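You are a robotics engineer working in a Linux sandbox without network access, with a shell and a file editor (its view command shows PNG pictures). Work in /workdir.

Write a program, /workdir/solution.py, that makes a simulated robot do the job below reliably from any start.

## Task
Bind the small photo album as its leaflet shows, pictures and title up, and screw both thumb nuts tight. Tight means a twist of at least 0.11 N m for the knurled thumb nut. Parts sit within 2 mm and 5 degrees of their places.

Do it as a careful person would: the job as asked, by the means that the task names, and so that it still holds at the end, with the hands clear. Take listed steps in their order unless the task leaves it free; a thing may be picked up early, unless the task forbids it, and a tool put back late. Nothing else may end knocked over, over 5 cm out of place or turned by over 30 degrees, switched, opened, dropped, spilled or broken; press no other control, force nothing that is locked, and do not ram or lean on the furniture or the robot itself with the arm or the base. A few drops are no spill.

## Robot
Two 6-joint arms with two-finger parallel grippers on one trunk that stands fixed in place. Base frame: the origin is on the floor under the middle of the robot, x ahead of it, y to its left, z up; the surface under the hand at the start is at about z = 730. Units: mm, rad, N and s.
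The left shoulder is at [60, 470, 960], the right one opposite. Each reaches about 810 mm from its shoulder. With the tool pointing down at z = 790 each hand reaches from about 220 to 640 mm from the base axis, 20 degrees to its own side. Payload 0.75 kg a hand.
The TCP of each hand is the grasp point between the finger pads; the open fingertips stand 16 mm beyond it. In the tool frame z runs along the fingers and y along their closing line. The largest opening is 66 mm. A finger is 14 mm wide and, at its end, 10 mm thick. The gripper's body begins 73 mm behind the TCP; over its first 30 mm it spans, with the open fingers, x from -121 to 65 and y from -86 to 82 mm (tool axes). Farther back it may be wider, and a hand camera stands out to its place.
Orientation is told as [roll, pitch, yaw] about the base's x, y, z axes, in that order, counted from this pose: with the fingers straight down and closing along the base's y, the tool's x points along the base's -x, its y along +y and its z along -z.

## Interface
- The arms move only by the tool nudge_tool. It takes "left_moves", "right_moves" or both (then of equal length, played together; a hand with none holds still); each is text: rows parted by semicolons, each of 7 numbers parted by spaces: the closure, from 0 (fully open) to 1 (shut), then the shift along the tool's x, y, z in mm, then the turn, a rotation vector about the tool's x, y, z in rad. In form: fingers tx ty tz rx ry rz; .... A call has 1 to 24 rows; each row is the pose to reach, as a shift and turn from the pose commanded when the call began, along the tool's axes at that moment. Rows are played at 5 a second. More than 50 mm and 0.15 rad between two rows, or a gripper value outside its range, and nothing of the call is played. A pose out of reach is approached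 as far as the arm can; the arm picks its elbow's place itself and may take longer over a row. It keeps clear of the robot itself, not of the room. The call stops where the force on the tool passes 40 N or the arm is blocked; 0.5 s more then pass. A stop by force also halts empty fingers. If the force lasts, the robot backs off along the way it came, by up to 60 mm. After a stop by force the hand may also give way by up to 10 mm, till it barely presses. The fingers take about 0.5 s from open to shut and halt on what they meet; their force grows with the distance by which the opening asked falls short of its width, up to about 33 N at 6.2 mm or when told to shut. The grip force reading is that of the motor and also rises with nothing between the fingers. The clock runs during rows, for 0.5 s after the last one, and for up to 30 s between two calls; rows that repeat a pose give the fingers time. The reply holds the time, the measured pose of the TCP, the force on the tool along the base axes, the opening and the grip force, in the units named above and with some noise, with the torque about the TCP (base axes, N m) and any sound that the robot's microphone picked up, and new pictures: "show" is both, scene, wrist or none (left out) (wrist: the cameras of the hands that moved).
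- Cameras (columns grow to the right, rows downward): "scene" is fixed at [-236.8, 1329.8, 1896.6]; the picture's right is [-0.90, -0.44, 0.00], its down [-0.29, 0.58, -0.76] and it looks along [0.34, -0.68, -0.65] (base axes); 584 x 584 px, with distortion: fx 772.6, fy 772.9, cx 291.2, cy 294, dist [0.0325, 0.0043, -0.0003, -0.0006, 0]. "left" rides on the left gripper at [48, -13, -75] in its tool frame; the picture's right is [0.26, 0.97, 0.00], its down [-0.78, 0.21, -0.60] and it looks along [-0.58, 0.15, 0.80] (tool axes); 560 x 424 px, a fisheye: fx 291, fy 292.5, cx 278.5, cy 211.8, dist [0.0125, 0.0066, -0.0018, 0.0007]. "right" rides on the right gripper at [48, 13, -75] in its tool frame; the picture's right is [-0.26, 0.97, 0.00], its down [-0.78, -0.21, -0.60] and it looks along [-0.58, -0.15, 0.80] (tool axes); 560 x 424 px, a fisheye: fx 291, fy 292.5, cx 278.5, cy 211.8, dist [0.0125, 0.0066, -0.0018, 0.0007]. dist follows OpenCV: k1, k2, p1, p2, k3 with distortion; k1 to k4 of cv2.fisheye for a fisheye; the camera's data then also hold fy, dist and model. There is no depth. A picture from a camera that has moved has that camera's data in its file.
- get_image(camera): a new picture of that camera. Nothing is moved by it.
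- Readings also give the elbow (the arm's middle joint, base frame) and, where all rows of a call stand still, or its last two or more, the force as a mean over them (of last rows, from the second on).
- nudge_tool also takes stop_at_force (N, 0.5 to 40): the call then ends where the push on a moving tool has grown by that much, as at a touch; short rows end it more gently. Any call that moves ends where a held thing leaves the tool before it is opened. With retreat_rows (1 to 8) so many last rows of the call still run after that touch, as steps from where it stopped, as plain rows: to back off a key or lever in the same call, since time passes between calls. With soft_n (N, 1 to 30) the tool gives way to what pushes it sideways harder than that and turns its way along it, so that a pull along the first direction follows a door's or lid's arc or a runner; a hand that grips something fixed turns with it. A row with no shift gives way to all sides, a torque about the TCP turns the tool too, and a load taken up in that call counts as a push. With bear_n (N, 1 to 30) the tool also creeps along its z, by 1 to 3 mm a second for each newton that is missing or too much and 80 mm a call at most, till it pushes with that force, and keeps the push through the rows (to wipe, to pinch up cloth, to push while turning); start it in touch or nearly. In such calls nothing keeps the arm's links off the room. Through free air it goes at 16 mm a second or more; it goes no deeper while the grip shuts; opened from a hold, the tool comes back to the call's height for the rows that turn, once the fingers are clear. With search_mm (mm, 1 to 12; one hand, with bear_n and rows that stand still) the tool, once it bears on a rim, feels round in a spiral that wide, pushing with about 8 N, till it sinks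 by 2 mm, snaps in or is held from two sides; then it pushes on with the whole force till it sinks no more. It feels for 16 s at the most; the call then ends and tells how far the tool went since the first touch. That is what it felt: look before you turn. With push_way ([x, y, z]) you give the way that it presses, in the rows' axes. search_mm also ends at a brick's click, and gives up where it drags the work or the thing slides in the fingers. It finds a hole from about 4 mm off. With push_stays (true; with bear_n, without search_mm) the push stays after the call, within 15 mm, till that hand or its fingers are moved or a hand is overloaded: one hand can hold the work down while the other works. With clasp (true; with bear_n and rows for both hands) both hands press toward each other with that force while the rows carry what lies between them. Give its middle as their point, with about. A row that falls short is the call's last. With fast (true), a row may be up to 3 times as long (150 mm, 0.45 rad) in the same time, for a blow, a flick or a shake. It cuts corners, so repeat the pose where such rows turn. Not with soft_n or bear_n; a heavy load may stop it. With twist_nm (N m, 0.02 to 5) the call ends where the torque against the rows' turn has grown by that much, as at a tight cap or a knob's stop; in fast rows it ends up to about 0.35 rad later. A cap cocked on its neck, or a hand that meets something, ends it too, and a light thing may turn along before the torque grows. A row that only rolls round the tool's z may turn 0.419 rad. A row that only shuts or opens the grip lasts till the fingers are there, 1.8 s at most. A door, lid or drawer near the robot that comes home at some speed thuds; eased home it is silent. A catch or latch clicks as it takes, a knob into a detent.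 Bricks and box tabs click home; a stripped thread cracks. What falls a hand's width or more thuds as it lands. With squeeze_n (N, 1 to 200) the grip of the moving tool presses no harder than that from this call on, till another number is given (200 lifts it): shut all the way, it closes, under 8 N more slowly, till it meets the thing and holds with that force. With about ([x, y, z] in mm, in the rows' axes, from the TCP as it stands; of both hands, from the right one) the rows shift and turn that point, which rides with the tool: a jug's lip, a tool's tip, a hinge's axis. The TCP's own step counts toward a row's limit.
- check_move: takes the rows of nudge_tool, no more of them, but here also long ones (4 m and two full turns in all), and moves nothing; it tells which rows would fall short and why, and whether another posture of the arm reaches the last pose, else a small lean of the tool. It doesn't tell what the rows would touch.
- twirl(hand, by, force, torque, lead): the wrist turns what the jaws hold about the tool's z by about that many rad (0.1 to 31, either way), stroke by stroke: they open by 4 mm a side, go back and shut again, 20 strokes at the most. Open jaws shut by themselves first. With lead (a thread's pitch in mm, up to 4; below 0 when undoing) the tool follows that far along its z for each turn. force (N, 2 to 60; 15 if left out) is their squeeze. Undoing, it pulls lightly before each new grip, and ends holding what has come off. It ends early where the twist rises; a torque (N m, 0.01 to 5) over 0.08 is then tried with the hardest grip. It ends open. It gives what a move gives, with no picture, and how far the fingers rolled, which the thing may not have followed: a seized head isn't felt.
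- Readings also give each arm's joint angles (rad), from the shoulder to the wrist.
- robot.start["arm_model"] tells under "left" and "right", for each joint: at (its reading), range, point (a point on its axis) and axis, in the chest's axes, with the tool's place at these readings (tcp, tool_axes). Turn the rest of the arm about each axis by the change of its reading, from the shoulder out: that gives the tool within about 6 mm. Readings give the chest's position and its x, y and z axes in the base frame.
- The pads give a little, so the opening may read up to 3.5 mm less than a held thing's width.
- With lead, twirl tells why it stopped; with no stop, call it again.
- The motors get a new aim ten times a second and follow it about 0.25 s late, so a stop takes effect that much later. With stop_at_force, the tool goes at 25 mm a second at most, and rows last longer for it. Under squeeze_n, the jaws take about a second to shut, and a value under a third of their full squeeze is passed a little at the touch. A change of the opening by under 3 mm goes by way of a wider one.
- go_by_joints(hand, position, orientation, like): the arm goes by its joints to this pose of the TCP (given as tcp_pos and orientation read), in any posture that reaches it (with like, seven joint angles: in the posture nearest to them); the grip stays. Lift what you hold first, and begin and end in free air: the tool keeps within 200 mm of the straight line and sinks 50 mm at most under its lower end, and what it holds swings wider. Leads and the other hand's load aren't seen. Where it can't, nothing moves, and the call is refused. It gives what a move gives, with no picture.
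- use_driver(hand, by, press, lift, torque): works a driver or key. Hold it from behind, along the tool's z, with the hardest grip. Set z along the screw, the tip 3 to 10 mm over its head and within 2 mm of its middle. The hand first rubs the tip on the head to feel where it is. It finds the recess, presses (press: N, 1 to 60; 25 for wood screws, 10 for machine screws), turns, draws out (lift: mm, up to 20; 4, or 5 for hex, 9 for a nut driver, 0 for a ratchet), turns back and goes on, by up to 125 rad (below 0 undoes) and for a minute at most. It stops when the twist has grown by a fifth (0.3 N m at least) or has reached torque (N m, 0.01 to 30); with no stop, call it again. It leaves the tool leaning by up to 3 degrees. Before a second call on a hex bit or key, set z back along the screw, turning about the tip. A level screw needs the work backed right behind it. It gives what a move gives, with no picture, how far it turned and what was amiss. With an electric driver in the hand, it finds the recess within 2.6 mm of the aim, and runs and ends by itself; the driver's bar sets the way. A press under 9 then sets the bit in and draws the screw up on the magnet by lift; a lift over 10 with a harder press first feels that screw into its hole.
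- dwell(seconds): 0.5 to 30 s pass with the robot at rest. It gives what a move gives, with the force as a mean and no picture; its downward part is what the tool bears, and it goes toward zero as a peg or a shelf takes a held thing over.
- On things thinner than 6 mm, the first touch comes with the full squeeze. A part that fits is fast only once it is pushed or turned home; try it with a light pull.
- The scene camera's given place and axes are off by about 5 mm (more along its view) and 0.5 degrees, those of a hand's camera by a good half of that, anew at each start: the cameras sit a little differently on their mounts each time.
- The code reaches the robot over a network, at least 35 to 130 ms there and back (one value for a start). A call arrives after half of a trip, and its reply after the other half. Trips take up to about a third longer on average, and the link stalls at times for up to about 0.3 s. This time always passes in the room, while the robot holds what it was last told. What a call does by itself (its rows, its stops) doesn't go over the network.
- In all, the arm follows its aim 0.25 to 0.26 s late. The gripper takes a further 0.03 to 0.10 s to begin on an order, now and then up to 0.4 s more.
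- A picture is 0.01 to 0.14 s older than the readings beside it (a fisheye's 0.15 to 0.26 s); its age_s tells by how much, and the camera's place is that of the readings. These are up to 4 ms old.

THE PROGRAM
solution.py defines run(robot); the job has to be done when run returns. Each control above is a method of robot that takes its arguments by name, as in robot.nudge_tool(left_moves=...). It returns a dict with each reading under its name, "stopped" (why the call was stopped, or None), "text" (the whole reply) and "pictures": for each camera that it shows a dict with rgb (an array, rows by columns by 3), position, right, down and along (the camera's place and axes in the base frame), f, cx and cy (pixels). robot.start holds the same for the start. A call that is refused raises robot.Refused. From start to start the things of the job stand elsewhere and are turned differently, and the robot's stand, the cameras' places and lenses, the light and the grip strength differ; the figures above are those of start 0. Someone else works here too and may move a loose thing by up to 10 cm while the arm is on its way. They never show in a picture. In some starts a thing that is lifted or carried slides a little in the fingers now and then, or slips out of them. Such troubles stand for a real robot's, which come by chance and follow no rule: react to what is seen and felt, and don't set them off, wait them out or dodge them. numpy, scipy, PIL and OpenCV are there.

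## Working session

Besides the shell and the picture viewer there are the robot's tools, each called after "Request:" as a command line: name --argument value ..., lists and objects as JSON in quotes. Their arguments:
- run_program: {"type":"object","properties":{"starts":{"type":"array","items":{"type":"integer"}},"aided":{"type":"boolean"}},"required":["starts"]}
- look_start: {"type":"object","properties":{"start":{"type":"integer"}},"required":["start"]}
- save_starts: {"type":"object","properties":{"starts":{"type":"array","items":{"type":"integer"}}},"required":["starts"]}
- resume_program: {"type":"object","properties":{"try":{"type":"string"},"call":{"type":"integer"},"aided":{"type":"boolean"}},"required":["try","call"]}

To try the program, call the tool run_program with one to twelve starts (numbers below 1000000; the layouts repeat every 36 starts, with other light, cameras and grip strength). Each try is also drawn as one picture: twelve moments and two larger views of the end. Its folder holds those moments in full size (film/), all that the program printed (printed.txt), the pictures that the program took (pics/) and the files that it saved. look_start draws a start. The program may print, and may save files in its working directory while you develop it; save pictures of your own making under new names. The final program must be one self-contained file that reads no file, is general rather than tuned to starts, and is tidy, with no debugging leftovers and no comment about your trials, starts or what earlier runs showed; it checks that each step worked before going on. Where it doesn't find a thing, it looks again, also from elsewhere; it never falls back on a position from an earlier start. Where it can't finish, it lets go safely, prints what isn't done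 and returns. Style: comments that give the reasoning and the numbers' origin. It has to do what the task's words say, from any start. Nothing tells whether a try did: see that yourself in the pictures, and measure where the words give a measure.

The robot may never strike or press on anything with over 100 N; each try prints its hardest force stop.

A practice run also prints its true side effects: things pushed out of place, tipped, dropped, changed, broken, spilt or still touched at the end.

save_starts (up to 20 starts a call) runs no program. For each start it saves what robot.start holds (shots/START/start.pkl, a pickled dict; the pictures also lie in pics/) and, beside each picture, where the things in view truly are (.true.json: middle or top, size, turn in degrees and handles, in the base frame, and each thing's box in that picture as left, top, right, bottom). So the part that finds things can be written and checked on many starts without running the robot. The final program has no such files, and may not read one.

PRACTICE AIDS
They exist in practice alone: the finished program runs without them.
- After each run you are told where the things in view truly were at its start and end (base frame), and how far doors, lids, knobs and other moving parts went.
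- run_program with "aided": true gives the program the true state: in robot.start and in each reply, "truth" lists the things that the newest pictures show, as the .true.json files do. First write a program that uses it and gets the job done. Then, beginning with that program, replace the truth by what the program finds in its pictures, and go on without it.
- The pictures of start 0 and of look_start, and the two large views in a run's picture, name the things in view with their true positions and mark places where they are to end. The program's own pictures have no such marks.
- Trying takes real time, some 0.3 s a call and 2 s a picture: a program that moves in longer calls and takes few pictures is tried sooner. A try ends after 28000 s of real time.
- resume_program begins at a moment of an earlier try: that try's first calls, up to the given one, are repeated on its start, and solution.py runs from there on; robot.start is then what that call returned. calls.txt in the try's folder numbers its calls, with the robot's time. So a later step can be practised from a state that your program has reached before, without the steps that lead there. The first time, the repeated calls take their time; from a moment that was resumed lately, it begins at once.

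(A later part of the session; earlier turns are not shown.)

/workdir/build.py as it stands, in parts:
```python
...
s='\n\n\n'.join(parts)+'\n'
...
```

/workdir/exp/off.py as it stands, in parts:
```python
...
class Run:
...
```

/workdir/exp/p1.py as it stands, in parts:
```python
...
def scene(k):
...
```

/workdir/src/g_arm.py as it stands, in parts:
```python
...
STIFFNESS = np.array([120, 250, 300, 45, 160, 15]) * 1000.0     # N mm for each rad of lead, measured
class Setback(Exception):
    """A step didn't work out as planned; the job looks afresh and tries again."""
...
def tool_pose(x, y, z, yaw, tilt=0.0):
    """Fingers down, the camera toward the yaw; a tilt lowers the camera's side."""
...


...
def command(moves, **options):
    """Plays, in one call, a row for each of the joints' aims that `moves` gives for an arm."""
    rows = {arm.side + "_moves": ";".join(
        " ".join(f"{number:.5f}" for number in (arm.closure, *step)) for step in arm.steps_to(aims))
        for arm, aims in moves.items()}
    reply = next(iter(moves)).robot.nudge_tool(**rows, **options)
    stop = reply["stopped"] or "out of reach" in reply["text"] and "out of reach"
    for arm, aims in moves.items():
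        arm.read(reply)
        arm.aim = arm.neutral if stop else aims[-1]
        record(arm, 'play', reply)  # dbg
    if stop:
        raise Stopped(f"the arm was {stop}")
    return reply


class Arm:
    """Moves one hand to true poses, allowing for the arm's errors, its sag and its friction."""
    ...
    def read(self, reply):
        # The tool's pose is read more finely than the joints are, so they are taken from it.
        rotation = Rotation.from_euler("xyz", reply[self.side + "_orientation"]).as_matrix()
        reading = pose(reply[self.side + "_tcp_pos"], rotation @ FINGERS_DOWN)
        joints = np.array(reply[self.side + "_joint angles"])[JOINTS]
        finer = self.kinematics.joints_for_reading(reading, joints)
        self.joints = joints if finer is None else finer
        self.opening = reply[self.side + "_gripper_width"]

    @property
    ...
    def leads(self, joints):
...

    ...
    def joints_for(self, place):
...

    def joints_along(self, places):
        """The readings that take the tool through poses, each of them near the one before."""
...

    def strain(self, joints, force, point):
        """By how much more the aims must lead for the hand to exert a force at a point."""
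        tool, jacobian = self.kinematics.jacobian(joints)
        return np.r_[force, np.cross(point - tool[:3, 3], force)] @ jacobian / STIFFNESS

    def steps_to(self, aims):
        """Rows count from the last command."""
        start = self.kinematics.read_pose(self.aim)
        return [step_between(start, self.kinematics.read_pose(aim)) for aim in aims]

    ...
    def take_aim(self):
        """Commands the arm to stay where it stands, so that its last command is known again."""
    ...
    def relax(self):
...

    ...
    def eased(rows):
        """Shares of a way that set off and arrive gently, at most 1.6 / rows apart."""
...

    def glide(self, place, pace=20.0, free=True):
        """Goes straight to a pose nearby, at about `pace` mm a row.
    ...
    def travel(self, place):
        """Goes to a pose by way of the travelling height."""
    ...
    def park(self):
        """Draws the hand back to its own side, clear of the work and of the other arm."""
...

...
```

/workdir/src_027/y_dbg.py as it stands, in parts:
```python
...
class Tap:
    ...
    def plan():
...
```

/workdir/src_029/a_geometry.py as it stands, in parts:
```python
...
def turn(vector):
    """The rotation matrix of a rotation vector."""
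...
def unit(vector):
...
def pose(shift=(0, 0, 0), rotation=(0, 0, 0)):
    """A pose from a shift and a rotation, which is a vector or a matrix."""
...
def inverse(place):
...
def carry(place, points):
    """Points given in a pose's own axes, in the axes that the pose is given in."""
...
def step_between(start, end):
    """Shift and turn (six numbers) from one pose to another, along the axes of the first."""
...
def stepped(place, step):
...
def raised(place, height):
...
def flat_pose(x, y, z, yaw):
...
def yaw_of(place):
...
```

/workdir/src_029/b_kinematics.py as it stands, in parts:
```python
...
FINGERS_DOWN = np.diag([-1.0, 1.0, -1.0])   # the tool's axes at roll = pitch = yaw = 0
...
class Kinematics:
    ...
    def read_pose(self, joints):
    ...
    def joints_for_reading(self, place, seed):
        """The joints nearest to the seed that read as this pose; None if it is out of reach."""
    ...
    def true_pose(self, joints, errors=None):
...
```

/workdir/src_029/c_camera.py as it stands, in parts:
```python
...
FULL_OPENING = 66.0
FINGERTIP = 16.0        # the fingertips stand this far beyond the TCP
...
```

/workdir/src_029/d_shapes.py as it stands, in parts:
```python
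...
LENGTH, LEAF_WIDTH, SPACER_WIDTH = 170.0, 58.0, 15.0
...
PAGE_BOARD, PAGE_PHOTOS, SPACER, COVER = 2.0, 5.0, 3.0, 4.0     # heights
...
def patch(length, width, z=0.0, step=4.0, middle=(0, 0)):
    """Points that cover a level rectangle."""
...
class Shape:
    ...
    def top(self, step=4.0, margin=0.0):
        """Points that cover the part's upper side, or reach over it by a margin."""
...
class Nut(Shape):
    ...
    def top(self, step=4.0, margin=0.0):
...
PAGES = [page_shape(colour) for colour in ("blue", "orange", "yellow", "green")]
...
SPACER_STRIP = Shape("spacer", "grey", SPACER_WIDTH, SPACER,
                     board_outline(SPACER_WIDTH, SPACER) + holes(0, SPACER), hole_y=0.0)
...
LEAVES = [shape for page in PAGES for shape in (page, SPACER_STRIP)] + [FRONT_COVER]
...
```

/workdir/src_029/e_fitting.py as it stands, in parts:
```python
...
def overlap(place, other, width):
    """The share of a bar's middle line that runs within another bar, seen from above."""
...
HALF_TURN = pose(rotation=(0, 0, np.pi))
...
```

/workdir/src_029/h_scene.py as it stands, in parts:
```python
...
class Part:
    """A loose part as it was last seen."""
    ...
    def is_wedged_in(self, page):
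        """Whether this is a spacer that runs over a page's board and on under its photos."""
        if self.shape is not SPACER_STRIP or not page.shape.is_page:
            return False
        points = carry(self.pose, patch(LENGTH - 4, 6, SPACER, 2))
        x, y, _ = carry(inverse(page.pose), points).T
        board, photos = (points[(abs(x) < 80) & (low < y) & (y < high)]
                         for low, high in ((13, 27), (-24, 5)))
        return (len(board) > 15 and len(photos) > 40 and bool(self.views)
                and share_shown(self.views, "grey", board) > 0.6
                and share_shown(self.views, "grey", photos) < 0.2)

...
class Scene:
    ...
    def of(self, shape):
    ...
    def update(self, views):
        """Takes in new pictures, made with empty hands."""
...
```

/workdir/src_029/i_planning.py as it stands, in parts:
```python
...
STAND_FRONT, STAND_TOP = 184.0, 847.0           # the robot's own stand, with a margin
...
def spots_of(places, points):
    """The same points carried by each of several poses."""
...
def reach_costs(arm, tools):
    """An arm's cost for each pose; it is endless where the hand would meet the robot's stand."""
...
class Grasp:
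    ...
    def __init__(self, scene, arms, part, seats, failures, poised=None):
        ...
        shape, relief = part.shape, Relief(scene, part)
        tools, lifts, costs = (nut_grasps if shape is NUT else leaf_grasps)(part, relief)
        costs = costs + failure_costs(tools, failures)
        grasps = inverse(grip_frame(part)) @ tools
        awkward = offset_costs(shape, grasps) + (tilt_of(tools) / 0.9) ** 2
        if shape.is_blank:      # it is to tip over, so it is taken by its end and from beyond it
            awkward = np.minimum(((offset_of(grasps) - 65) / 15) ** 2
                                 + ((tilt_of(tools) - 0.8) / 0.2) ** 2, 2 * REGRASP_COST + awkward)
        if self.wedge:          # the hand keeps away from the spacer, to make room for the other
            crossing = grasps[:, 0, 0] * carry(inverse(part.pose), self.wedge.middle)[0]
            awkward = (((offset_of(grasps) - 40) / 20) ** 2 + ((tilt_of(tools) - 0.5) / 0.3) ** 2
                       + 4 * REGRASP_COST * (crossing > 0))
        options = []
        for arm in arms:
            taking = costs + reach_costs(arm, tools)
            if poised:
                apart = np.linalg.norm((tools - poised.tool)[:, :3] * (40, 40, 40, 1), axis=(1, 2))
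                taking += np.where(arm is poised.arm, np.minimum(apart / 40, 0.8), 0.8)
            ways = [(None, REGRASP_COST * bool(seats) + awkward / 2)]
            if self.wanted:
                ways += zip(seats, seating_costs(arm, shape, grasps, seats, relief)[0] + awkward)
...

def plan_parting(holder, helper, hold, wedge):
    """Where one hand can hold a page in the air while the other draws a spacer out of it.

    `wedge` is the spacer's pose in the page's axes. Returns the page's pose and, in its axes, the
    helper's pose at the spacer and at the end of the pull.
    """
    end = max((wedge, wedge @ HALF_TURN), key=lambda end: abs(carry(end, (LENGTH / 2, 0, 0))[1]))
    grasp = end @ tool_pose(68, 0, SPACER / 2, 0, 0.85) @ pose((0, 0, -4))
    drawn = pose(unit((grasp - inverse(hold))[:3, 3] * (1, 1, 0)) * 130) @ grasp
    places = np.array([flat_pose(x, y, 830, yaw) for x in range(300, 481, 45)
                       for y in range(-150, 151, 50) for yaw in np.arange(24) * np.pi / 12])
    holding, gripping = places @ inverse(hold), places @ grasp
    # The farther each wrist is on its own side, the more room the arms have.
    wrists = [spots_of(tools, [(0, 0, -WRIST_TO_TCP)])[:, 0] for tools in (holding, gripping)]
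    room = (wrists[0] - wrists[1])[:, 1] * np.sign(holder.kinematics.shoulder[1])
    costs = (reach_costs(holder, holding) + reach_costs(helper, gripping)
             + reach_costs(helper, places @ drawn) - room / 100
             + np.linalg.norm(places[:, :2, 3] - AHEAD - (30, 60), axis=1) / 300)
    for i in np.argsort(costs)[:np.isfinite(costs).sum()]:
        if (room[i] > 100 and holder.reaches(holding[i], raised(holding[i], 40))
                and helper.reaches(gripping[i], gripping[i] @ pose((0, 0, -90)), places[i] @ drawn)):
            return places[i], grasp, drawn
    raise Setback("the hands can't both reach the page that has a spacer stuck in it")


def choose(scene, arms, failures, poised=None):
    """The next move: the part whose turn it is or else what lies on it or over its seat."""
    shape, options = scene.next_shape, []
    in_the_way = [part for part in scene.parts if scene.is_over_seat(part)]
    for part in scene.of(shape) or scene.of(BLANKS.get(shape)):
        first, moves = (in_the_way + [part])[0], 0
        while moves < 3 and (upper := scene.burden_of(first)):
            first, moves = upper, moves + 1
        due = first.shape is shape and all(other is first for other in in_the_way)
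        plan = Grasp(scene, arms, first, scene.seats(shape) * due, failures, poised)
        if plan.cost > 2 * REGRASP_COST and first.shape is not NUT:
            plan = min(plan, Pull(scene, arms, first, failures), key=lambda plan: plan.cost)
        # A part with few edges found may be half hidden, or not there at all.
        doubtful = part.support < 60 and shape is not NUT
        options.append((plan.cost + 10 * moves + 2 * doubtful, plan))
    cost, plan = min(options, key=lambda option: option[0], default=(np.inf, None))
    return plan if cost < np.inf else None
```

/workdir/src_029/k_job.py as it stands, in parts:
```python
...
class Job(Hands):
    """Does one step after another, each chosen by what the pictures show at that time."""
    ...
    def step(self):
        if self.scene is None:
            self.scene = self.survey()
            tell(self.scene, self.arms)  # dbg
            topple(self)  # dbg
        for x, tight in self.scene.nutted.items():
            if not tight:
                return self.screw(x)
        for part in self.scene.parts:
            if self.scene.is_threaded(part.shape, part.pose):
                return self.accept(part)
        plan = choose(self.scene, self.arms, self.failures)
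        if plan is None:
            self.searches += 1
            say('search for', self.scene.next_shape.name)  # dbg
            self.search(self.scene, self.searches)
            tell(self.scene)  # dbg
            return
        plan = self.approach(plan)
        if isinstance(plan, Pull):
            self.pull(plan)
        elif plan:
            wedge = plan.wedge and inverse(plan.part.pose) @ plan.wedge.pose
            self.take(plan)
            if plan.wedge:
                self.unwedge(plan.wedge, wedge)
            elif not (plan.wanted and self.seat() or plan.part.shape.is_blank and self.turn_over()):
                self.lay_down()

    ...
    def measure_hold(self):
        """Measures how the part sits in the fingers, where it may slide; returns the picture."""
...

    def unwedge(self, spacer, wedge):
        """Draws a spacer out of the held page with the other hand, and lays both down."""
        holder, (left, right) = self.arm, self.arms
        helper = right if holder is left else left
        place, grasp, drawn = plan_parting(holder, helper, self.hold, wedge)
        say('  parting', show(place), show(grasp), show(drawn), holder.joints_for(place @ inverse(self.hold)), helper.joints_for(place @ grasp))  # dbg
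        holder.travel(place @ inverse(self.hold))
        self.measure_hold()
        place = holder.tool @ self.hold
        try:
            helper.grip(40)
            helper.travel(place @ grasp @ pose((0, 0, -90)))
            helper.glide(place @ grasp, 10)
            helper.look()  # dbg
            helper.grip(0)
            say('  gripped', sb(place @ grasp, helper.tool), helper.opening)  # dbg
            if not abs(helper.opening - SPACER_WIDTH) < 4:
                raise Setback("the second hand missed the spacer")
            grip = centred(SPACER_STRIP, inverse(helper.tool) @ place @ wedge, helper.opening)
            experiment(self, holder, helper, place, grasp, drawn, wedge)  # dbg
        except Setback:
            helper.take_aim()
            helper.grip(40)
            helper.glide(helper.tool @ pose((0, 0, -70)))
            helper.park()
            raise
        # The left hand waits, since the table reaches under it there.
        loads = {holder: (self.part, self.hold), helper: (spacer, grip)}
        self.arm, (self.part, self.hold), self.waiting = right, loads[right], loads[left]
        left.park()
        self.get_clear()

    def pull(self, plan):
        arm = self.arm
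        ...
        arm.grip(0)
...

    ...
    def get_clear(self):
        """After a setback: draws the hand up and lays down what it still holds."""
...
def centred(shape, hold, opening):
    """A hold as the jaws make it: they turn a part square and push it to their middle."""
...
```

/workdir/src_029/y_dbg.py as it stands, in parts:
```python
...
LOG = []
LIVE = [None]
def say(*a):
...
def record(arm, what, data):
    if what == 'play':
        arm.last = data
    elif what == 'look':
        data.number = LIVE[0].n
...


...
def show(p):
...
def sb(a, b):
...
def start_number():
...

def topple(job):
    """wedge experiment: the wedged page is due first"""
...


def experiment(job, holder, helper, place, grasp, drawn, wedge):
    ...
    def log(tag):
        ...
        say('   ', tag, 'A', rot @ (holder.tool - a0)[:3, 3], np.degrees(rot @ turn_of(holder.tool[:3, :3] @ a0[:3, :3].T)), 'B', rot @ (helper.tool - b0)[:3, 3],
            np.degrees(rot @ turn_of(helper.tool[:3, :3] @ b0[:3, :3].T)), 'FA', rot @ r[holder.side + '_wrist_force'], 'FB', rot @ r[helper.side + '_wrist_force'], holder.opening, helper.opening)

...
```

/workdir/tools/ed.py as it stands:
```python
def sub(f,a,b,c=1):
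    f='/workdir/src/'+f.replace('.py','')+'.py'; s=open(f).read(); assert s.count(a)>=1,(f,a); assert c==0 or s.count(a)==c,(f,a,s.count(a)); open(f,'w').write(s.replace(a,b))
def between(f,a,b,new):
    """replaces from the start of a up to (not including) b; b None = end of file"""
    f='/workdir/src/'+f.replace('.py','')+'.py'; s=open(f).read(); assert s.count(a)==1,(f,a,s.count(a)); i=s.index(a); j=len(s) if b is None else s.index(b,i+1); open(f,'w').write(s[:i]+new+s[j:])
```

View /tmp/a.png

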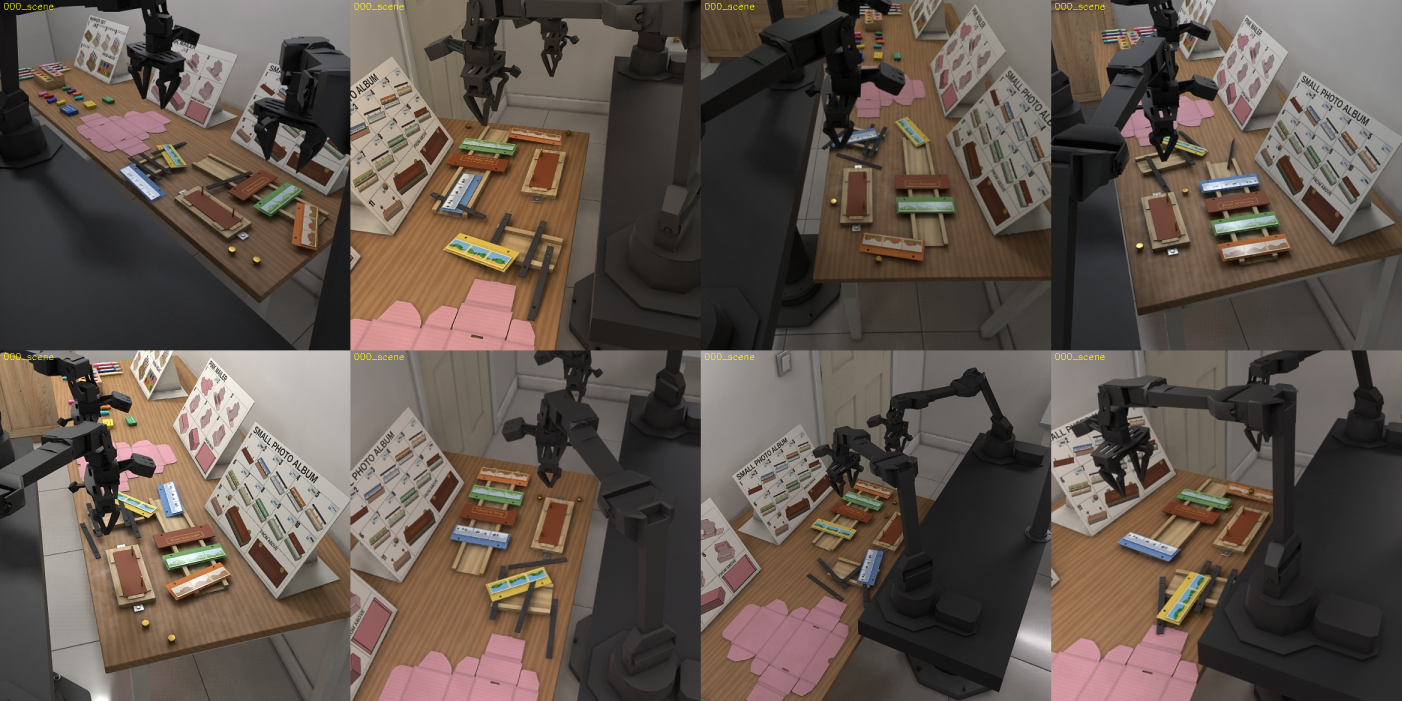

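```bash
cd /workdir; cat > src/jj_parting.py <<'EOF'
# -------------------------------------------------------------------- a spacer stuck in a page
# A spacer may be jammed between a page's board and its photos. It then takes about 29 N to draw
# out, and the pads slip at under 20 N. But like a cork it yields to a lighter pull while it is
# being turned. So the hands work it out in the air, with the page upright between them.

STICKING, TENSION = 29.0, 13.0
FOLDED, UNFOLDED = np.radians((65, 112))    # the spacer's angles to the page that clear the fingers
BITE = 12.0                                 # how far the fingertips reach past what they hold
PARTING_SPOT = (430, 60, 930)               # midway between the shoulders, clear of everything


class Wedge:
    """How a spacer runs through a page, and where two hands hold the pair; in the page's axes.

    The spacer's x points to the end that is drawn. The page is held toward its `end`, 1 or -1.
    """

    def __init__(self, spacer, end=None):
        self.spacer = flat_pose(*spacer[:2, 3], 0.5, yaw_of(spacer))
        along = self.spacer[:3, 0]
        # It turns about the middle of what the photos cover, and resists with STICKING * radius.
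        points = carry(self.spacer, patch(LENGTH, SPACER_WIDTH, SPACER / 2, 2))
        covered = np.clip(points, (-81, -27, PAGE_BOARD), (81, 8.5, PAGE_BOARD))
        apart = np.linalg.norm(points - covered, axis=1)
        covered = covered[apart < apart.min() + 2]
        self.pivot, self.radius = covered.mean(0), 7 + 1.7 * np.linalg.norm(covered.std(0))
        self.end = end or np.copysign(1, -self.pivot[0])
        self.angle, self.sense = np.arccos(self.end * along[0]), np.copysign(1, self.end * along[1])
        # The hands face each other: one comes from the photos' side and one from the back.
        room = max(60, 30 + 70 / abs(np.tan(self.angle)))
        self.holding = tool_pose(np.clip(self.pivot[0] + self.end * room, -72, 72), 0,
                                 PAGE_BOARD / 2 + FINGERTIP - BITE, np.pi * (self.end < 0))
        lever = min(75, carry(inverse(self.spacer), self.pivot)[0] + 95)
        self.helping = self.spacer @ pose((lever, 0, SPACER / 2 + BITE - FINGERTIP))

    @classmethod
    def between(cls, page, spacer):
        """From two parts; the spacer's end that stands out farther is the one to be drawn."""
        place = inverse(page.pose) @ spacer.pose
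        return cls(max((place, place @ HALF_TURN), key=lambda end: abs(end[1] @ (85, 0, 0, 1))))

    def turned(self, angle, shift=0.0):
        move = pose(self.pivot + shift, (0, 0, self.sense * (angle - self.angle)))
        return Wedge(move @ pose(-self.pivot) @ self.spacer, self.end)


def plan_parting(holder, helper, hold, wedge):
    """An upright pose for a held page at which both hands can work, or None."""
    upright = pose(PARTING_SPOT, (-np.copysign(np.pi / 2, holder.kinematics.shoulder[1]), 0, 0))
    stages = [wedge, wedge.turned(FOLDED), wedge.turned(UNFOLDED)]
    grasps = {holder: [inverse(hold), *(stage.holding for stage in stages)],
              helper: [wedge.helping @ pose((0, 0, -90)), *(stage.helping for stage in stages)]}
    pair = np.vstack([PAGES[0].top(90), carry(wedge.spacer, SPACER_STRIP.top(90))])
    options = []
    for yaw in np.arange(24) * np.pi / 12:
        place = upright @ flat_pose(0, 0, 0, yaw) @ pose(-wedge.pivot)
        joints = [[arm.kinematics.joints_for(place @ grasp) for grasp in grasps[arm]]
                  for arm in grasps]
        if any(each is None for own in joints for each in own):
            continue
        way = np.array([holder.kinematics.true_pose(each)
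                        for each in np.linspace(holder.joints, joints[0][0], 12)])
        nearest, _, lowest = spots_of(way @ hold, pair).min((0, 1))
        roll = abs(np.array(joints)[..., 5]).max()
        if nearest > STAND_FRONT or lowest > STAND_TOP:
            cost = sum(reach_costs(arm, place @ np.array(grasps[arm])).max() for arm in grasps)
            options.append((cost + (roll / 2.2) ** 6 + max(0, 840 - lowest) / 20, place))
            say('    yaw %.0f cost %.2f %.2f roll %.2f near %.0f low %.0f' % (np.degrees(yaw), options[-1][0], cost, roll, nearest, lowest)) if LIVE[0].__dict__.get('offline') else 0  # dbg
    cost, place = min(options, key=lambda option: option[0], default=(np.inf, None))
    return place if cost < 6 else None


class Parting:
    """Both hands at a page and its spacer. `hold` and `grip` are how each holds its own part."""

    def __init__(self, holder, helper, hold, wedge, place):
        self.holder, self.helper, self.hold, self.grip = holder, helper, hold, None
        self.wedge, self.place = wedge, place

    @property
    def page(self):
        return self.holder.tool @ self.hold

    def take_spacer(self):
        helper = self.helper
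        helper.grip(38)
        helper.glide(self.page @ self.wedge.helping, 8, free=False)
        helper.relax()
        helper.grip(0)
        self.holder.read(helper.last)
        say('  spacer taken', sb(self.page @ self.wedge.helping, helper.tool), helper.opening)  # dbg
        if abs(helper.opening - SPACER_WIDTH) > 4:
            raise Setback("the second hand missed the spacer")
        place = self.page @ self.wedge.spacer @ pose((0, 0, SPACER), (np.pi, 0, 0))
        self.grip = centred(SPACER_STRIP, inverse(helper.tool) @ place, helper.opening)

    def take_page(self):
        holder, helper = self.holder, self.helper
        carried = inverse(helper.tool) @ self.page
        holder.grip(FULL_OPENING)
        helper.read(holder.last)
        holder.glide(helper.tool @ carried @ self.wedge.holding, 6, free=False)
        holder.relax()
        holder.grip(0)
        helper.read(holder.last)
        say('  page taken', sb(helper.tool @ carried @ self.wedge.holding, holder.tool), holder.opening)  # dbg
        if abs(holder.opening - LEAF_WIDTH) > 4:
            raise Setback("the page has slipped")
        self.hold = centred(PAGES[0], inverse(holder.tool) @ helper.tool @ carried, LEAF_WIDTH)

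    def reckon(self):
        self.wedge = Wedge(inverse(self.page) @ self.helper.tool @ self.grip, self.wedge.end)

    def stroke(self, goal):
        """Turns the spacer to an angle; returns how much farther than reckoned the hands part.

        Unfolding, the hands pull away from each other. Folding, they only turn it.
        """
        self.reckon()
        wedge, start, way = self.wedge, self.page, np.sign(goal - self.wedge.angle)
        holding, helping = inverse(self.hold), inverse(start @ wedge.spacer) @ self.helper.tool
        shares = np.r_[0, 0, Arm.eased(min(20, 16 * abs(goal - wedge.angle))), 1]
        back, places, loads = step_between(start, self.place), [], []
        for share, angle in zip(shares, wedge.angle + (goal - wedge.angle) * shares):
            grip = (wedge.spacer @ helping)[:3, 3]
            lever = (grip - wedge.pivot) * (1, 1, 0)
            if way > 0:     # the grips bear no more than 250 N mm of the moment that is left over
                line = unit((grip - holding[:3, 3]) * (1, 1, 0))
                force = line * min(TENSION, (26 * wedge.radius + 250) / abs(np.cross(lever, line)[2]))
            else:
                force = np.cross(lever, (0, 0, wedge.sense * 0.85 * STICKING * wedge.radius)) / (lever @ lever)
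            # The friction that the force leaves unused resists the turn.
            rest = np.sqrt(STICKING ** 2 - force @ force)
            wedge = wedge.turned(angle, wedge.radius * force / rest * abs(angle - wedge.angle))
            page = stepped(start, back * share)
            places.append((page @ holding, page @ wedge.spacer @ helping))
            loads.append((carry(page, wedge.pivot), page[:3, :3] @ force,
                          page[:3, 2] * way * wedge.sense * wedge.radius * rest))
        arms = (self.holder, self.helper)
        reply = command({arm: arm.aims_against(own, loads, sign)
                         for arm, own, sign in zip(arms, zip(*places), (-1, 1))})
        say('  stroke %.0f' % np.degrees(goal), 'A', sb(places[-1][0], self.holder.tool), 'B', sb(places[-1][1], self.helper.tool), 'F', loads[-1][1], np.array(reply[self.holder.side + '_wrist_force']), np.array(reply[self.helper.side + '_wrist_force']), self.holder.opening, self.helper.opening)  # dbg
        command({arm: [(arm.aim + arm.neutral) / 2, arm.neutral, arm.neutral] for arm in arms})
        self.reckon()
        say('      wedge', show(self.wedge.spacer)[[0, 1, 5]], 'meant', show(wedge.spacer)[[0, 1, 5]], 'pivot', self.wedge.pivot[:2], 'r %.0f' % self.wedge.radius, self.holder.opening, self.helper.opening)  # dbg
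        return (np.linalg.norm((self.holder.tool - self.helper.tool)[:3, 3])
                - np.linalg.norm(np.subtract(*places[-1])[:3, 3]))

    def work(self):
        """Each round draws the spacer out by about 9 mm; once it is free the hands spring apart."""
        holder, helper = self.holder, self.helper
        helper.travel(self.page @ self.wedge.helping @ pose((0, 0, -90)))
        peek(self)  # dbg
        for _ in range(20):
            self.take_spacer()
            peek(self)  # dbg
            if np.linalg.norm((inverse(self.hold) - self.wedge.holding)[:3, 3] * (1, 1, 2)) > 12:
                self.take_page()
                peek(self)  # dbg
            if self.wedge.angle > np.pi / 2:
                self.stroke(FOLDED)
                peek(self)  # dbg
            excess = self.stroke(UNFOLDED)
            say('  excess %.1f' % excess)  # dbg
            peek(self)  # dbg
            if excess > 22:
                helper.glide(pose(40 * unit((helper.tool - holder.tool)[:3, 3])) @ helper.tool, 10)
                peek(self)  # dbg
                return
        raise Setback("a spacer stays stuck in a page")
EOF
PYTHONPATH=tools python - <<'EOF'
from ed import *
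between('i_planning','def plan_parting','def choose','')
between('g_arm','    def strain(self','    def steps_to','''    def aims_against(self, places, loads, sign):
        """Aims that take the tool through poses while it bears a load at each: a point, the force
        there and a moment. The joints are springs, so their aims must lead by what they bear."""
        path, aims = self.joints_along(places), []
        for joints, speeds, (point, force, moment) in zip(path, np.gradient(path, axis=0), loads):
            tool, jacobian = self.kinematics.jacobian(joints)
            torques = np.r_[force, moment + np.cross(point - tool[:3, 3], force)] @ jacobian
            backward, forward = self.leads(joints)
            aims.append(joints + sign * torques / STIFFNESS + backward
                        + (forward - backward) * (1 + np.tanh(speeds / 0.002)) / 2)
        return [(self.aim + aims[0]) / 2, *aims[1:]]

''')
sub('g_arm','''        self.opening = reply[self.side + "_gripper_width"]
''','''        self.opening, self.last = reply[self.side + "_gripper_width"], reply
''')
between('i_planning','        if self.wedge:          # the hand keeps','        options = []','''        if self.wedge:          # the other hand will need room
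            apart = (grasps - Wedge.between(part, self.wedge).holding)[:, :3] * (30, 30, 30, 1)
            awkward = (np.linalg.norm(apart, axis=(1, 2)) / 20) ** 2
''')
between('k_job','    def unwedge','    def pull','''    def unwedge(self, spacer, wedge):
        """Works a spacer out of the held page with the other hand, and lays both down."""
        holder, (left, right) = self.arm, self.arms
        helper = right if holder is left else left
        holder.glide(raised(holder.tool, 940 - holder.tool[2, 3]))
        place = plan_parting(holder, helper, self.hold, wedge)
        if place is None:
            raise Setback("the hands can't both reach the page that has a spacer stuck in it")
        say('  parting', show(place), show(wedge.spacer), 'end', wedge.end, 'angle %.0f' % np.degrees(wedge.angle), wedge.pivot)  # dbg
        holder.travel(place @ inverse(self.hold))
        self.measure_hold()
        parting = Parting(holder, helper, self.hold, wedge, place)
        try:
            helper.grip(38)
            parting.work()
        except Setback:
            helper.take_aim()
            helper.grip(38)
            helper.glide(helper.tool @ pose((0, 0, -70)))
            helper.park()
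            raise
        finally:
            self.hold = parting.hold
            global CAP; CAP = 0  # dbg
        # The left hand waits, since the table reaches under it there.
        loads = {holder: (self.part, self.hold), helper: (spacer, parting.grip)}
        self.arm, (self.part, self.hold), self.waiting = right, loads[right], loads[left]
        left.glide(left.tool @ pose((0, 0, -70)))
        left.park()
        right.travel(tool_pose(400, -100, 960, np.pi))
        self.get_clear()

''')
sub('k_job','wedge = plan.wedge and inverse(plan.part.pose) @ plan.wedge.pose','wedge = plan.wedge and Wedge.between(plan.part, plan.wedge)')
sub('h_scene','''        if self.shape is not SPACER_STRIP or not page.shape.is_page:
            return False
''','''        if self.shape is not SPACER_STRIP or not page.shape.is_page:
            return False
        if self in page.riders and page in self.riders:
            return True
''')
between('y_dbg','def topple(job)',None,'''KNOWN = {19: (2, -68, 45, -70), 20: (2, 54, -11, -63), 24: (0, 59, 8, 70), 27: (0, -51, 21, 38), 28: (2, -11, -56, -37), 32: (2, 2, 41, -42), 33: (2, 9, 73, 54)}


def topple(job):
    """wedge experiment: the wedged page is due first"""
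    global CAP
    k, x, y, yaw = KNOWN[start_number() % 36]
    page = job.scene.of(PAGES[k])[0]
    true = page.pose @ flat_pose(x, y, 0, np.radians(yaw))
    spacer = max(job.scene.of(SPACER_STRIP), key=lambda s: overlap(s.pose, true, 15))
    say('WEDGE', page.shape.name, show(inverse(page.pose) @ spacer.pose), (x, y, yaw), spacer.is_wedged_in(page))
    page.riders.append(spacer)
    spacer.riders.append(page)
    LEAVES[0] = page.shape
    CAP = 200


def peek(parting):
    a, b = parting.holder, parting.helper
    r = command({a: [a.aim] * 2, b: [b.aim] * 2}, show='wrist')
    LOG.append(dict(n=LIVE[0].n, hold=parting.hold, grip=parting.grip, wedge=parting.wedge.spacer, holder=a.side))
    pickle.dump(LOG, open('log.pkl', 'wb'))
    say('        truth', [(t['name'][:8], t['centre'], t['yaw'], t['tilt']) for t in r.get('truth', []) if t['centre'][2] > 800])
''')
sub('y_dbg',"""    if what == 'play':
        arm.last = data
    elif what == 'look':""","""    if what == 'look':""")
sub('g_arm',"""        record(arm, 'play', reply)  # dbg
""","")
EOF
cat build.py; python build.py lib; cat > exp/w5.py <<'EOF'
import sys; sys.path.insert(0,'/workdir/exp')
from off import *
np.set_printoptions(precision=2,suppress=True,linewidth=200)
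R=Run('029_start33'); L,Rr=R.arms
import time
for k,(c,x,y,yaw) in lib.KNOWN.items():
    pg=Part(PAGES[c],np.eye(4)); sp=Part(SPACER_STRIP,flat_pose(x,y,0.5,np.radians(yaw)))
    w=Wedge.between(pg,sp); print(k,'pivot',w.pivot,'r %.0f'%w.radius,'end',w.end,'angle %.0f'%np.degrees(w.angle),'H',w.holding[:3,3],'B',w.helping[:3,3])
    if len(sys.argv)>1 and k!=int(sys.argv[1]): continue
    for holder,helper in ((L,Rr),(Rr,L)):
      for pyaw in (0,1.6,3.1,-1.6):
        side=np.sign(holder.kinematics.shoulder[1])
        holder.joints=holder.kinematics.joints_for(tool_pose(380,side*200,940,pyaw))
        if holder.joints is None: continue
        R.offline=len(sys.argv)>1; t=time.time()
        p=plan_parting(holder,helper,inverse(w.holding),w)
        print('  ',holder.side,pyaw,None if p is None else (p[:3,0],holder.joints_for(p@w.holding),helper.joints_for(p@w.helping)),'%.1f s'%(time.time()-t))
EOF
cd exp; python w5.py
```

```text
"""build.py [final] [extra.py]: concatenate src/*.py into solution.py; 'final' strips lines ending '# dbg' and dbg files."""
import glob,sys
final='final' in sys.argv
parts=[open(f).read().strip('\n') for f in sorted(glob.glob('/workdir/src/*.py')) if not(final and 'dbg' in f)]
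parts+=[open(f).read() for f in sys.argv[1:] if f.endswith('.py')]
s='\n\n\n'.join(parts)+'\n'
if final: s=''.join(l for l in s.splitlines(True) if not l.rstrip().endswith('# dbg'))
open('/workdir/'+('lib.py' if 'lib' in sys.argv else 'solution.py'),'w').write(s)
19 pivot [-48.25  -9.18   2.  ] r 29 end 1.0 angle 110 H [11.75  0.    5.  ] B [-80.77  80.08  -2.  ]
   left 0 (array([-1.,  0., -0.]), array([ 0.57,  0.54,  2.01,  2.08,  1.29, -1.13]), array([0.72, 0.74, 1.26, 1.84, 0.93, 1.39])) 2.0 s
   left 1.6 (array([-1.,  0., -0.]), array([ 0.57,  0.54,  2.01,  2.08,  1.29, -1.13]), array([0.72, 0.74, 1.26, 1.84, 0.93, 1.39])) 2.1 s
   left 3.1 (array([-1.,  0., -0.]), array([ 0.57,  0.54,  2.01,  2.08,  1.29, -1.13]), array([0.72, 0.74, 1.26, 1.84, 0.93, 1.39])) 2.0 s
   left -1.6 (array([-1.,  0., -0.]), array([ 0.57,  0.54,  2.01,  2.08,  1.29, -1.13]), array([0.72, 0.74, 1.26, 1.84, 0.93, 1.39])) 2.1 s
   right 0 (array([0.26, 0.  , 0.97]), array([0.75, 0.73, 1.39, 1.94, 0.94, 1.15]), array([ 0.63,  0.54,  2.12,  2.16,  1.33, -1.34])) 2.1 s
   right 1.6 (array([0.26, 0.  , 0.97]), array([0.75, 0.73, 1.39, 1.94, 0.94, 1.15]), array([ 0.63,  0.54,  2.12,  2.16,  1.33, -1.34])) 2.4 s
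   right 3.1 (array([0.71, 0.  , 0.71]), array([0.72, 0.82, 1.26, 1.88, 0.95, 1.74]), array([ 0.61,  0.41,  2.1 ,  2.1 ,  1.26, -0.67])) 2.1 s
   right -1.6 (array([0.26, 0.  , 0.97]), array([0.75, 0.73, 1.39, 1.94, 0.94, 1.15]), array([ 0.63,  0.54,  2.12,  2.16,  1.33, -1.34])) 1.8 s
20 pivot [53.1  -9.24  2.  ] r 31 end -1.0 angle 117 H [-12.56   0.     5.  ] B [ 88.05 -77.83  -2.  ]
   left 0 (array([ 0.97,  0.  , -0.26]), array([ 0.58,  0.53,  2.03,  2.09,  1.3 , -0.89]), array([0.7 , 0.85, 1.18, 1.84, 0.95, 1.76])) 2.4 s
   left 1.6 (array([1., 0., 0.]), array([ 0.58,  0.58,  2.02,  2.1 ,  1.32, -1.19]), array([0.72, 0.78, 1.26, 1.86, 0.94, 1.47])) 2.4 s
   left 3.1 (array([1., 0., 0.]), array([ 0.58,  0.58,  2.02,  2.1 ,  1.32, -1.19]), array([0.72, 0.78, 1.26, 1.86, 0.94, 1.47])) 2.4 s
   left -1.6 (array([ 0.97,  0.  , -0.26]), array([ 0.58,  0.53,  2.03,  2.09,  1.3 , -0.89]), array([0.7 , 0.85, 1.18, 1.84, 0.95, 1.76])) 2.0 s
   right 0 (array([-0.26, -0.  , -0.97]), array([0.73, 0.78, 1.3 , 1.89, 0.94, 1.21]), array([ 0.59,  0.59,  2.06,  2.12,  1.33, -1.43])) 2.1 s
   right 1.6 (array([-0.26, -0.  , -0.97]), array([0.73, 0.78, 1.3 , 1.89, 0.94, 1.21]), array([ 0.59,  0.59,  2.06,  2.12,  1.33, -1.43])) 2.3 s
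   right 3.1 (array([-0.5 , -0.  , -0.87]), array([0.71, 0.83, 1.23, 1.87, 0.95, 1.5 ]), array([ 0.6 ,  0.53,  2.07,  2.11,  1.31, -1.13])) 2.1 s
   right -1.6 (array([-0.26, -0.  , -0.97]), array([0.73, 0.78, 1.3 , 1.89, 0.94, 1.21]), array([ 0.59,  0.59,  2.06,  2.12,  1.33, -1.43])) 2.0 s
24 pivot [52.78 -9.14  2.  ] r 29 end -1.0 angle 110 H [-7.22  0.    5.  ] B [84.65 78.48 -2.  ]
   left 0 (array([-0.26,  0.  , -0.97]), array([0.49, 0.54, 1.75, 1.92, 1.24, 0.97]), array([ 0.9 ,  0.7 ,  1.75,  2.25,  1.03, -1.17])) 1.7 s
   left 1.6 (array([ 0.,  0., -1.]), array([0.5 , 0.51, 1.82, 1.95, 1.24, 0.67]), array([ 0.89,  0.77,  1.73,  2.26,  1.06, -1.46])) 1.9 s
   left 3.1 (array([-0.26,  0.  , -0.97]), array([0.49, 0.54, 1.75, 1.92, 1.24, 0.97]), array([ 0.9 ,  0.7 ,  1.75,  2.25,  1.03, -1.17])) 1.8 s
   left -1.6 (array([-0.26,  0.  , -0.97]), array([0.49, 0.54, 1.75, 1.92, 1.24, 0.97]), array([ 0.9 ,  0.7 ,  1.75,  2.25,  1.03, -1.17])) 1.9 s
   right 0 (array([1., 0., 0.]), array([ 0.85,  0.71,  1.65,  2.15,  1.  , -0.97]), array([0.46, 0.54, 1.64, 1.86, 1.23, 1.19])) 2.0 s
   right 1.6 (array([1., 0., 0.]), array([ 0.85,  0.71,  1.65,  2.15,  1.  , -0.97]), array([0.46, 0.54, 1.64, 1.86, 1.23, 1.19])) 2.1 s
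   right 3.1 (array([1., 0., 0.]), array([ 0.85,  0.71,  1.65,  2.15,  1.  , -0.97]), array([0.46, 0.54, 1.64, 1.86, 1.23, 1.19])) 2.0 s
   right -1.6 (array([1., 0., 0.]), array([ 0.85,  0.71,  1.65,  2.15,  1.  , -0.97]), array([0.46, 0.54, 1.64, 1.86, 1.23, 1.19])) 2.0 s
27 pivot [-71.9   1.8   2. ] r 23 end 1.0 angle 38 H [47.7  0.   5. ] B [ 1.57 62.07 -2.  ]
   left 0 (array([-1.,  0., -0.]), array([ 0.67,  0.49,  2.2 ,  2.21,  1.33, -1.28]), array([ 0.87,  0.57,  1.7 ,  2.13,  0.93, -0.23])) 1.9 s
   left 1.6 (array([-1.,  0., -0.]), array([ 0.67,  0.49,  2.2 ,  2.21,  1.33, -1.28]), array([ 0.87,  0.57,  1.7 ,  2.13,  0.93, -0.23])) 2.0 s
   left 3.1 (array([-0.97, -0.  ,  0.26]), array([ 0.67,  0.4 ,  2.2 ,  2.18,  1.27, -0.94]), array([0.84, 0.57, 1.63, 2.06, 0.91, 0.12])) 1.7 s
   left -1.6 (array([-0.87, -0.  ,  0.5 ]), array([ 0.65,  0.33,  2.15,  2.13,  1.22, -0.57]), array([0.81, 0.59, 1.54, 1.99, 0.91, 0.47])) 1.8 s
   right 0 (array([0.26, 0.  , 0.97]), array([0.72, 0.71, 1.23, 1.79, 0.91, 1.38]), array([0.54, 0.38, 1.92, 1.97, 1.21, 0.28])) 1.9 s
   right 1.6 (array([0.26, 0.  , 0.97]), array([0.72, 0.71, 1.23, 1.79, 0.91, 1.38]), array([0.54, 0.38, 1.92, 1.97, 1.21, 0.28])) 2.2 s
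   right 3.1 (array([0.26, 0.  , 0.97]), array([0.72, 0.71, 1.23, 1.79, 0.91, 1.38]), array([0.54, 0.38, 1.92, 1.97, 1.21, 0.28])) 2.0 s
   right -1.6 (array([0.26, 0.  , 0.97]), array([0.72, 0.71, 1.23, 1.79, 0.91, 1.38]), array([0.54, 0.38, 1.92, 1.97, 1.21, 0.28])) 1.8 s
28 pivot [-62.2  -16.32   2.  ] r 30 end 1.0 angle 37 H [60.7  0.   5. ] B [ 13.14 -74.19  -2.  ]
   left 0 (array([ 0.26, -0.  ,  0.97]), array([0.44, 0.53, 1.54, 1.81, 1.21, 1.21]), array([0.81, 0.59, 1.55, 2.  , 0.91, 0.46])) 2.1 s
   left 1.6 (array([ 0.26, -0.  ,  0.97]), array([0.44, 0.53, 1.54, 1.81, 1.21, 1.21]), array([0.81, 0.59, 1.55, 2.  , 0.91, 0.46])) 2.0 s
   left 3.1 (array([ 0.26, -0.  ,  0.97]), array([0.44, 0.53, 1.54, 1.81, 1.21, 1.21]), array([0.81, 0.59, 1.55, 2.  , 0.91, 0.46])) 2.6 s
   left -1.6 (array([ 0.26, -0.  ,  0.97]), array([0.44, 0.53, 1.54, 1.81, 1.21, 1.21]), array([0.81, 0.59, 1.55, 2.  , 0.91, 0.46])) 2.3 s
   right 0 (array([-1.,  0.,  0.]), array([ 0.96,  0.69,  1.83,  2.33,  1.05, -1.16]), array([ 0.59,  0.38,  2.06,  2.07,  1.23, -0.39])) 1.8 s
   right 1.6 (array([-0.71,  0.  ,  0.71]), array([ 0.92,  0.5 ,  1.76,  2.17,  0.9 , -0.13]), array([0.51, 0.43, 1.82, 1.92, 1.21, 0.62])) 2.0 s
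   right 3.1 (array([-1.,  0.,  0.]), array([ 0.96,  0.69,  1.83,  2.33,  1.05, -1.16]), array([ 0.59,  0.38,  2.06,  2.07,  1.23, -0.39])) 2.1 s
   right -1.6 (array([-1.,  0.,  0.]), array([ 0.96,  0.69,  1.83,  2.33,  1.05, -1.16]), array([ 0.59,  0.38,  2.06,  2.07,  1.23, -0.39])) 2.0 s
32 pivot [50.17 -3.39  2.  ] r 29 end -1.0 angle 42 H [-57.57   0.     5.  ] B [-19.92  60.74  -2.  ]
   left 0 (array([-0.26,  0.  , -0.97]), array([0.47, 0.49, 1.65, 1.85, 1.21, 1.13]), array([0.82, 0.58, 1.58, 2.02, 0.91, 0.34])) 2.4 s
   left 1.6 (array([-0.26,  0.  , -0.97]), array([0.47, 0.49, 1.65, 1.85, 1.21, 1.13]), array([0.82, 0.58, 1.58, 2.02, 0.91, 0.34])) 2.0 s
   left 3.1 (array([-0.26,  0.  , -0.97]), array([0.47, 0.49, 1.65, 1.85, 1.21, 1.13]), array([0.82, 0.58, 1.58, 2.02, 0.91, 0.34])) 2.1 s
   left -1.6 (array([-0.26,  0.  , -0.97]), array([0.47, 0.49, 1.65, 1.85, 1.21, 1.13]), array([0.82, 0.58, 1.58, 2.02, 0.91, 0.34])) 2.0 s
   right 0 (array([1., 0., 0.]), array([ 0.93,  0.65,  1.8 ,  2.28,  1.01, -1.09]), array([ 0.59,  0.38,  2.04,  2.05,  1.22, -0.28])) 2.0 s
   right 1.6 (array([ 0.71, -0.  , -0.71]), array([ 0.87,  0.54,  1.69,  2.1 ,  0.9 , -0.06]), array([0.5 , 0.44, 1.78, 1.9 , 1.21, 0.72])) 2.1 s
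   right 3.1 (array([1., 0., 0.]), array([ 0.93,  0.65,  1.8 ,  2.28,  1.01, -1.09]), array([ 0.59,  0.38,  2.04,  2.05,  1.22, -0.28])) 2.2 s
   right -1.6 (array([1., 0., 0.]), array([ 0.93,  0.65,  1.8 ,  2.28,  1.01, -1.09]), array([ 0.59,  0.38,  2.04,  2.05,  1.22, -0.28])) 2.3 s
33 pivot [-37.12   6.08   2.  ] r 16 end 1.0 angle 54 H [43.74  0.    5.  ] B [17.08 84.12 -2.  ]
   left 0 (array([-1.,  0., -0.]), array([ 0.61,  0.55,  2.08,  2.13,  1.32, -1.21]), array([0.84, 0.57, 1.62, 2.05, 0.91, 0.14])) 2.4 s
   left 1.6 (array([-1.,  0., -0.]), array([ 0.61,  0.55,  2.08,  2.13,  1.32, -1.21]), array([0.84, 0.57, 1.62, 2.05, 0.91, 0.14])) 2.1 s
   left 3.1 (array([-1.,  0., -0.]), array([ 0.61,  0.55,  2.08,  2.13,  1.32, -1.21]), array([0.84, 0.57, 1.62, 2.05, 0.91, 0.14])) 2.3 s
   left -1.6 (array([-0.97, -0.  ,  0.26]), array([ 0.6 ,  0.49,  2.08,  2.11,  1.29, -0.9 ]), array([0.81, 0.59, 1.54, 1.99, 0.91, 0.49])) 2.1 s
   right 0 (array([0.26, 0.  , 0.97]), array([0.73, 0.75, 1.29, 1.87, 0.93, 1.25]), array([ 0.57,  0.37,  2.01,  2.02,  1.22, -0.08])) 1.9 s
   right 1.6 (array([0.26, 0.  , 0.97]), array([0.73, 0.75, 1.29, 1.87, 0.93, 1.25]), array([ 0.57,  0.37,  2.01,  2.02,  1.22, -0.08])) 1.9 s
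   right 3.1 (array([0.26, 0.  , 0.97]), array([0.73, 0.75, 1.29, 1.87, 0.93, 1.25]), array([ 0.57,  0.37,  2.01,  2.02,  1.22, -0.08])) 2.3 s
   right -1.6 (array([0.26, 0.  , 0.97]), array([0.73, 0.75, 1.29, 1.87, 0.93, 1.25]), array([ 0.57,  0.37,  2.01,  2.02,  1.22, -0.08])) 2.0 s
```

```bash
cd /workdir; PYTHONPATH=tools python - <<'EOF'
from ed import *
sub('jj_parting','PARTING_SPOT = (430, 60, 930) ','PARTING_SPOT = (430, 0, 930)  ')
EOF
python build.py lib; cat > exp/mock.py <<'EOF'
"""Kinematic stand-in for the robot: arms go where they are told."""
from off import *
class Mock:
    Refused=RuntimeError; offline=True
    def __init__(s,R):
        s.start=R.start; s.n=0; s.arms={a.side:a for a in R.arms}; s.q={h:a.joints.copy() for h,a in s.arms.items()}; s.w={'left':66.,'right':66.}; s.held={'left':0,'right':0}
        for a in R.arms: a.robot=s; a.aim=a.joints.copy()
        lib.LIVE[0]=s
    def reply(s):
        s.n+=1; r=dict(stopped=None,text='',pictures={})
        for h,a in s.arms.items():
            q=s.q[h]-a.leads(s.q[h]).mean(0); p=a.kinematics.read_pose(q)
            r.update({h+'_tcp_pos':p[:3,3],h+'_orientation':Rotation.from_matrix(p[:3,:3]@FINGERS_DOWN).as_euler('xyz'),h+'_joint angles':np.insert(q,2,0),h+'_gripper_width':max(s.w[h],s.held[h]),h+'_wrist_force':[0,0,0]})
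        return r
    def nudge_tool(s,**k):
        for h,a in s.arms.items():
            if h+'_moves' in k:
                rows=np.array([[float(x) for x in r.split()] for r in k[h+'_moves'].split(';')]); assert len(rows)<=24,len(rows)
                p0=last=a.kinematics.read_pose(s.q[h])
                for r in rows:
                    p=stepped(p0,r[1:]); d=step_between(last,p); last=p
                    assert np.linalg.norm(d[:3])<50 and (np.linalg.norm(d[3:])<.15 or np.linalg.norm(d[3:5])<.01),(h,d)
                    s.q[h]=a.kinematics.joints_for_reading(p,s.q[h]); s.w[h]=66*(1-r[0])
        return s.reply()
    def go_by_joints(s,hand,position,orientation,like):
        s.q[hand]=s.arms[hand].kinematics.joints_for_reading(pose(position,Rotation.from_euler('xyz',orientation).as_matrix()@FINGERS_DOWN),s.q[hand]); return s.reply()
EOF
cat > exp/w6.py <<'EOF'
import sys; sys.path.insert(0,'/workdir/exp')
from mock import *
lib.peek=lambda p:None
for k,hs in ((20,0),(33,1),(28,0)):
    R=Run('029_start33'); M=Mock(R); c,x,y,yaw=lib.KNOWN[k]
    j=Job.__new__(Job); j.arms=R.arms; j.scene=R.scene; j.waiting=None; j.low_edge=1
    for a in j.arms: a.park()
    j.arm=a=j.arms[hs]; M.held={a.side:57,j.arms[1-hs].side:14}
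    pg=Part(PAGES[c],flat_pose(400,100-200*hs,746,1.)); sp=Part(SPACER_STRIP,pg.pose@flat_pose(x,y,0.5,np.radians(yaw)))
    w=Wedge.between(pg,sp); j.part=pg; j.hold=inverse(raised(w.holding,8)); j.measure_hold=lambda:None
    a.travel(raised(pg.pose@w.holding,50)); a.grip(0); j.get_clear=lambda:None
    j.unwedge(sp,w); print(M.n)
EOF
cd exp; python w6.py
```

```text
29Traceback (most recent call last):
  File "/workdir/exp/w6.py", line 11, in <module>
    a.travel(raised(pg.pose@w.holding,50)); a.grip(0); j.get_clear=lambda:None
    ~~~~~~~~^^^^^^^^^^^^^^^^^^^^^^^^^^^^^^
  File "/workdir/lib.py", line 1095, in travel
    goal = self.joints_for(above)
  File "/workdir/lib.py", line 942, in joints_for
    raise Setback(f"the {self.side} hand can't reach {place[:3, 3].round()}")
lib.Setback: the right hand can't reach [424. -63. 875.]
```

```bash
cd /workdir/exp; rm -f say.txt; sed -i 's/s.start=R.start; s.n=0;/s.offline=True; s.start=R.start; s.n=0;/' mock.py; sed -i 's/746,1.))/746,1.+hs))/' w6.py; python w6.py | grep -v yaw
```

```text
  parting [376.3  -2.  934.8 -90.   15.    0. ] [ 54.  -11.    0.5   0.   -0.  -63. ] end -1.0 angle 117 [53.1 -9.2  2. ]
  spacer taken [-6.9  7.1  1.  -0.4 -0.3  0.8] 14
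  page taken [-1.9  7.   0.8 -0.5 -0.2 -0.6] 57
  stroke 65 A [-23.1 -12.7 -11.3   2.4  -3.7  -3.1] B [ -2.  -23.8  11.7   3.6  -0.4  -1.2] F [-9.5  0.  -1.7] [0 0 0] [0 0 0] 57 14
      wedge [   1.1    7.  -119.3] meant [  43.5  -16.6 -115. ] pivot [-7.9 -9.2] r 31 57 14
  stroke 112 A [18.8 27.5  5.8 -4.   3.3  3. ] B [ 31.9   2.9 -10.2  -0.7   4.7   2.6] F [ 7.6 -0.  10.5] [0 0 0] [0 0 0] 57 14
      wedge [ 23.5 -59.9 -62.5] meant [-10.3  -4.  -68. ] pivot [-3.  -9.1] r 31 57 14
  excess 64.9
29
  parting [445.5   2.  964.3  90.  -75.    0. ] [ 9.  73.   0.5  0.  -0.  54. ] end 1.0 angle 54 [-37.1   6.1   2. ]
  spacer taken [-6.4  4.   1.4 -0.3 -0.5 -0.6] 14
  page taken [-8.   2.9  1.3 -0.1 -0.4  0.7] 57
  stroke 112 A [ 20.5  14.7 -12.3  -2.4   2.6  -1.1] B [25.4 10.6  5.  -1.5  3.9 -1.1] F [-8.  -0.  -5.8] [0 0 0] [0 0 0] 57 14
      wedge [-119.   128.6  109.7] meant [-81.2  91.1 112. ] pivot [-81.    8.5] r 7 57 14
  excess 52.8
27
  parting [461.9  -2.  985.9 -90.  -75.   -0. ] [-11.  -56.    0.5   0.   -0.  -37. ] end 1.0 angle 37 [-62.2 -16.3   2. ]
  spacer taken [-7.7 -1.9  1.5  0.1 -0.5  0.6] 14
  page taken [-7.9 -3.4  1.6  0.1 -0.4 -0.8] 57
  stroke 112 A [ 29.1 -15.6 -16.6   2.7   3.8   1.4] B [ 31.1 -14.8   5.2   2.1   4.6   1.6] F [-9.7 -0.  -8.6] [0 0 0] [0 0 0] 57 14
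      wedge [-159.1 -133.5 -109. ] meant [-106.7  -89.6 -112. ] pivot [-81. -27.] r 7 57 14
  excess 67.4
30
```

```bash
cd /workdir; python build.py
```

```text
(no output)
```

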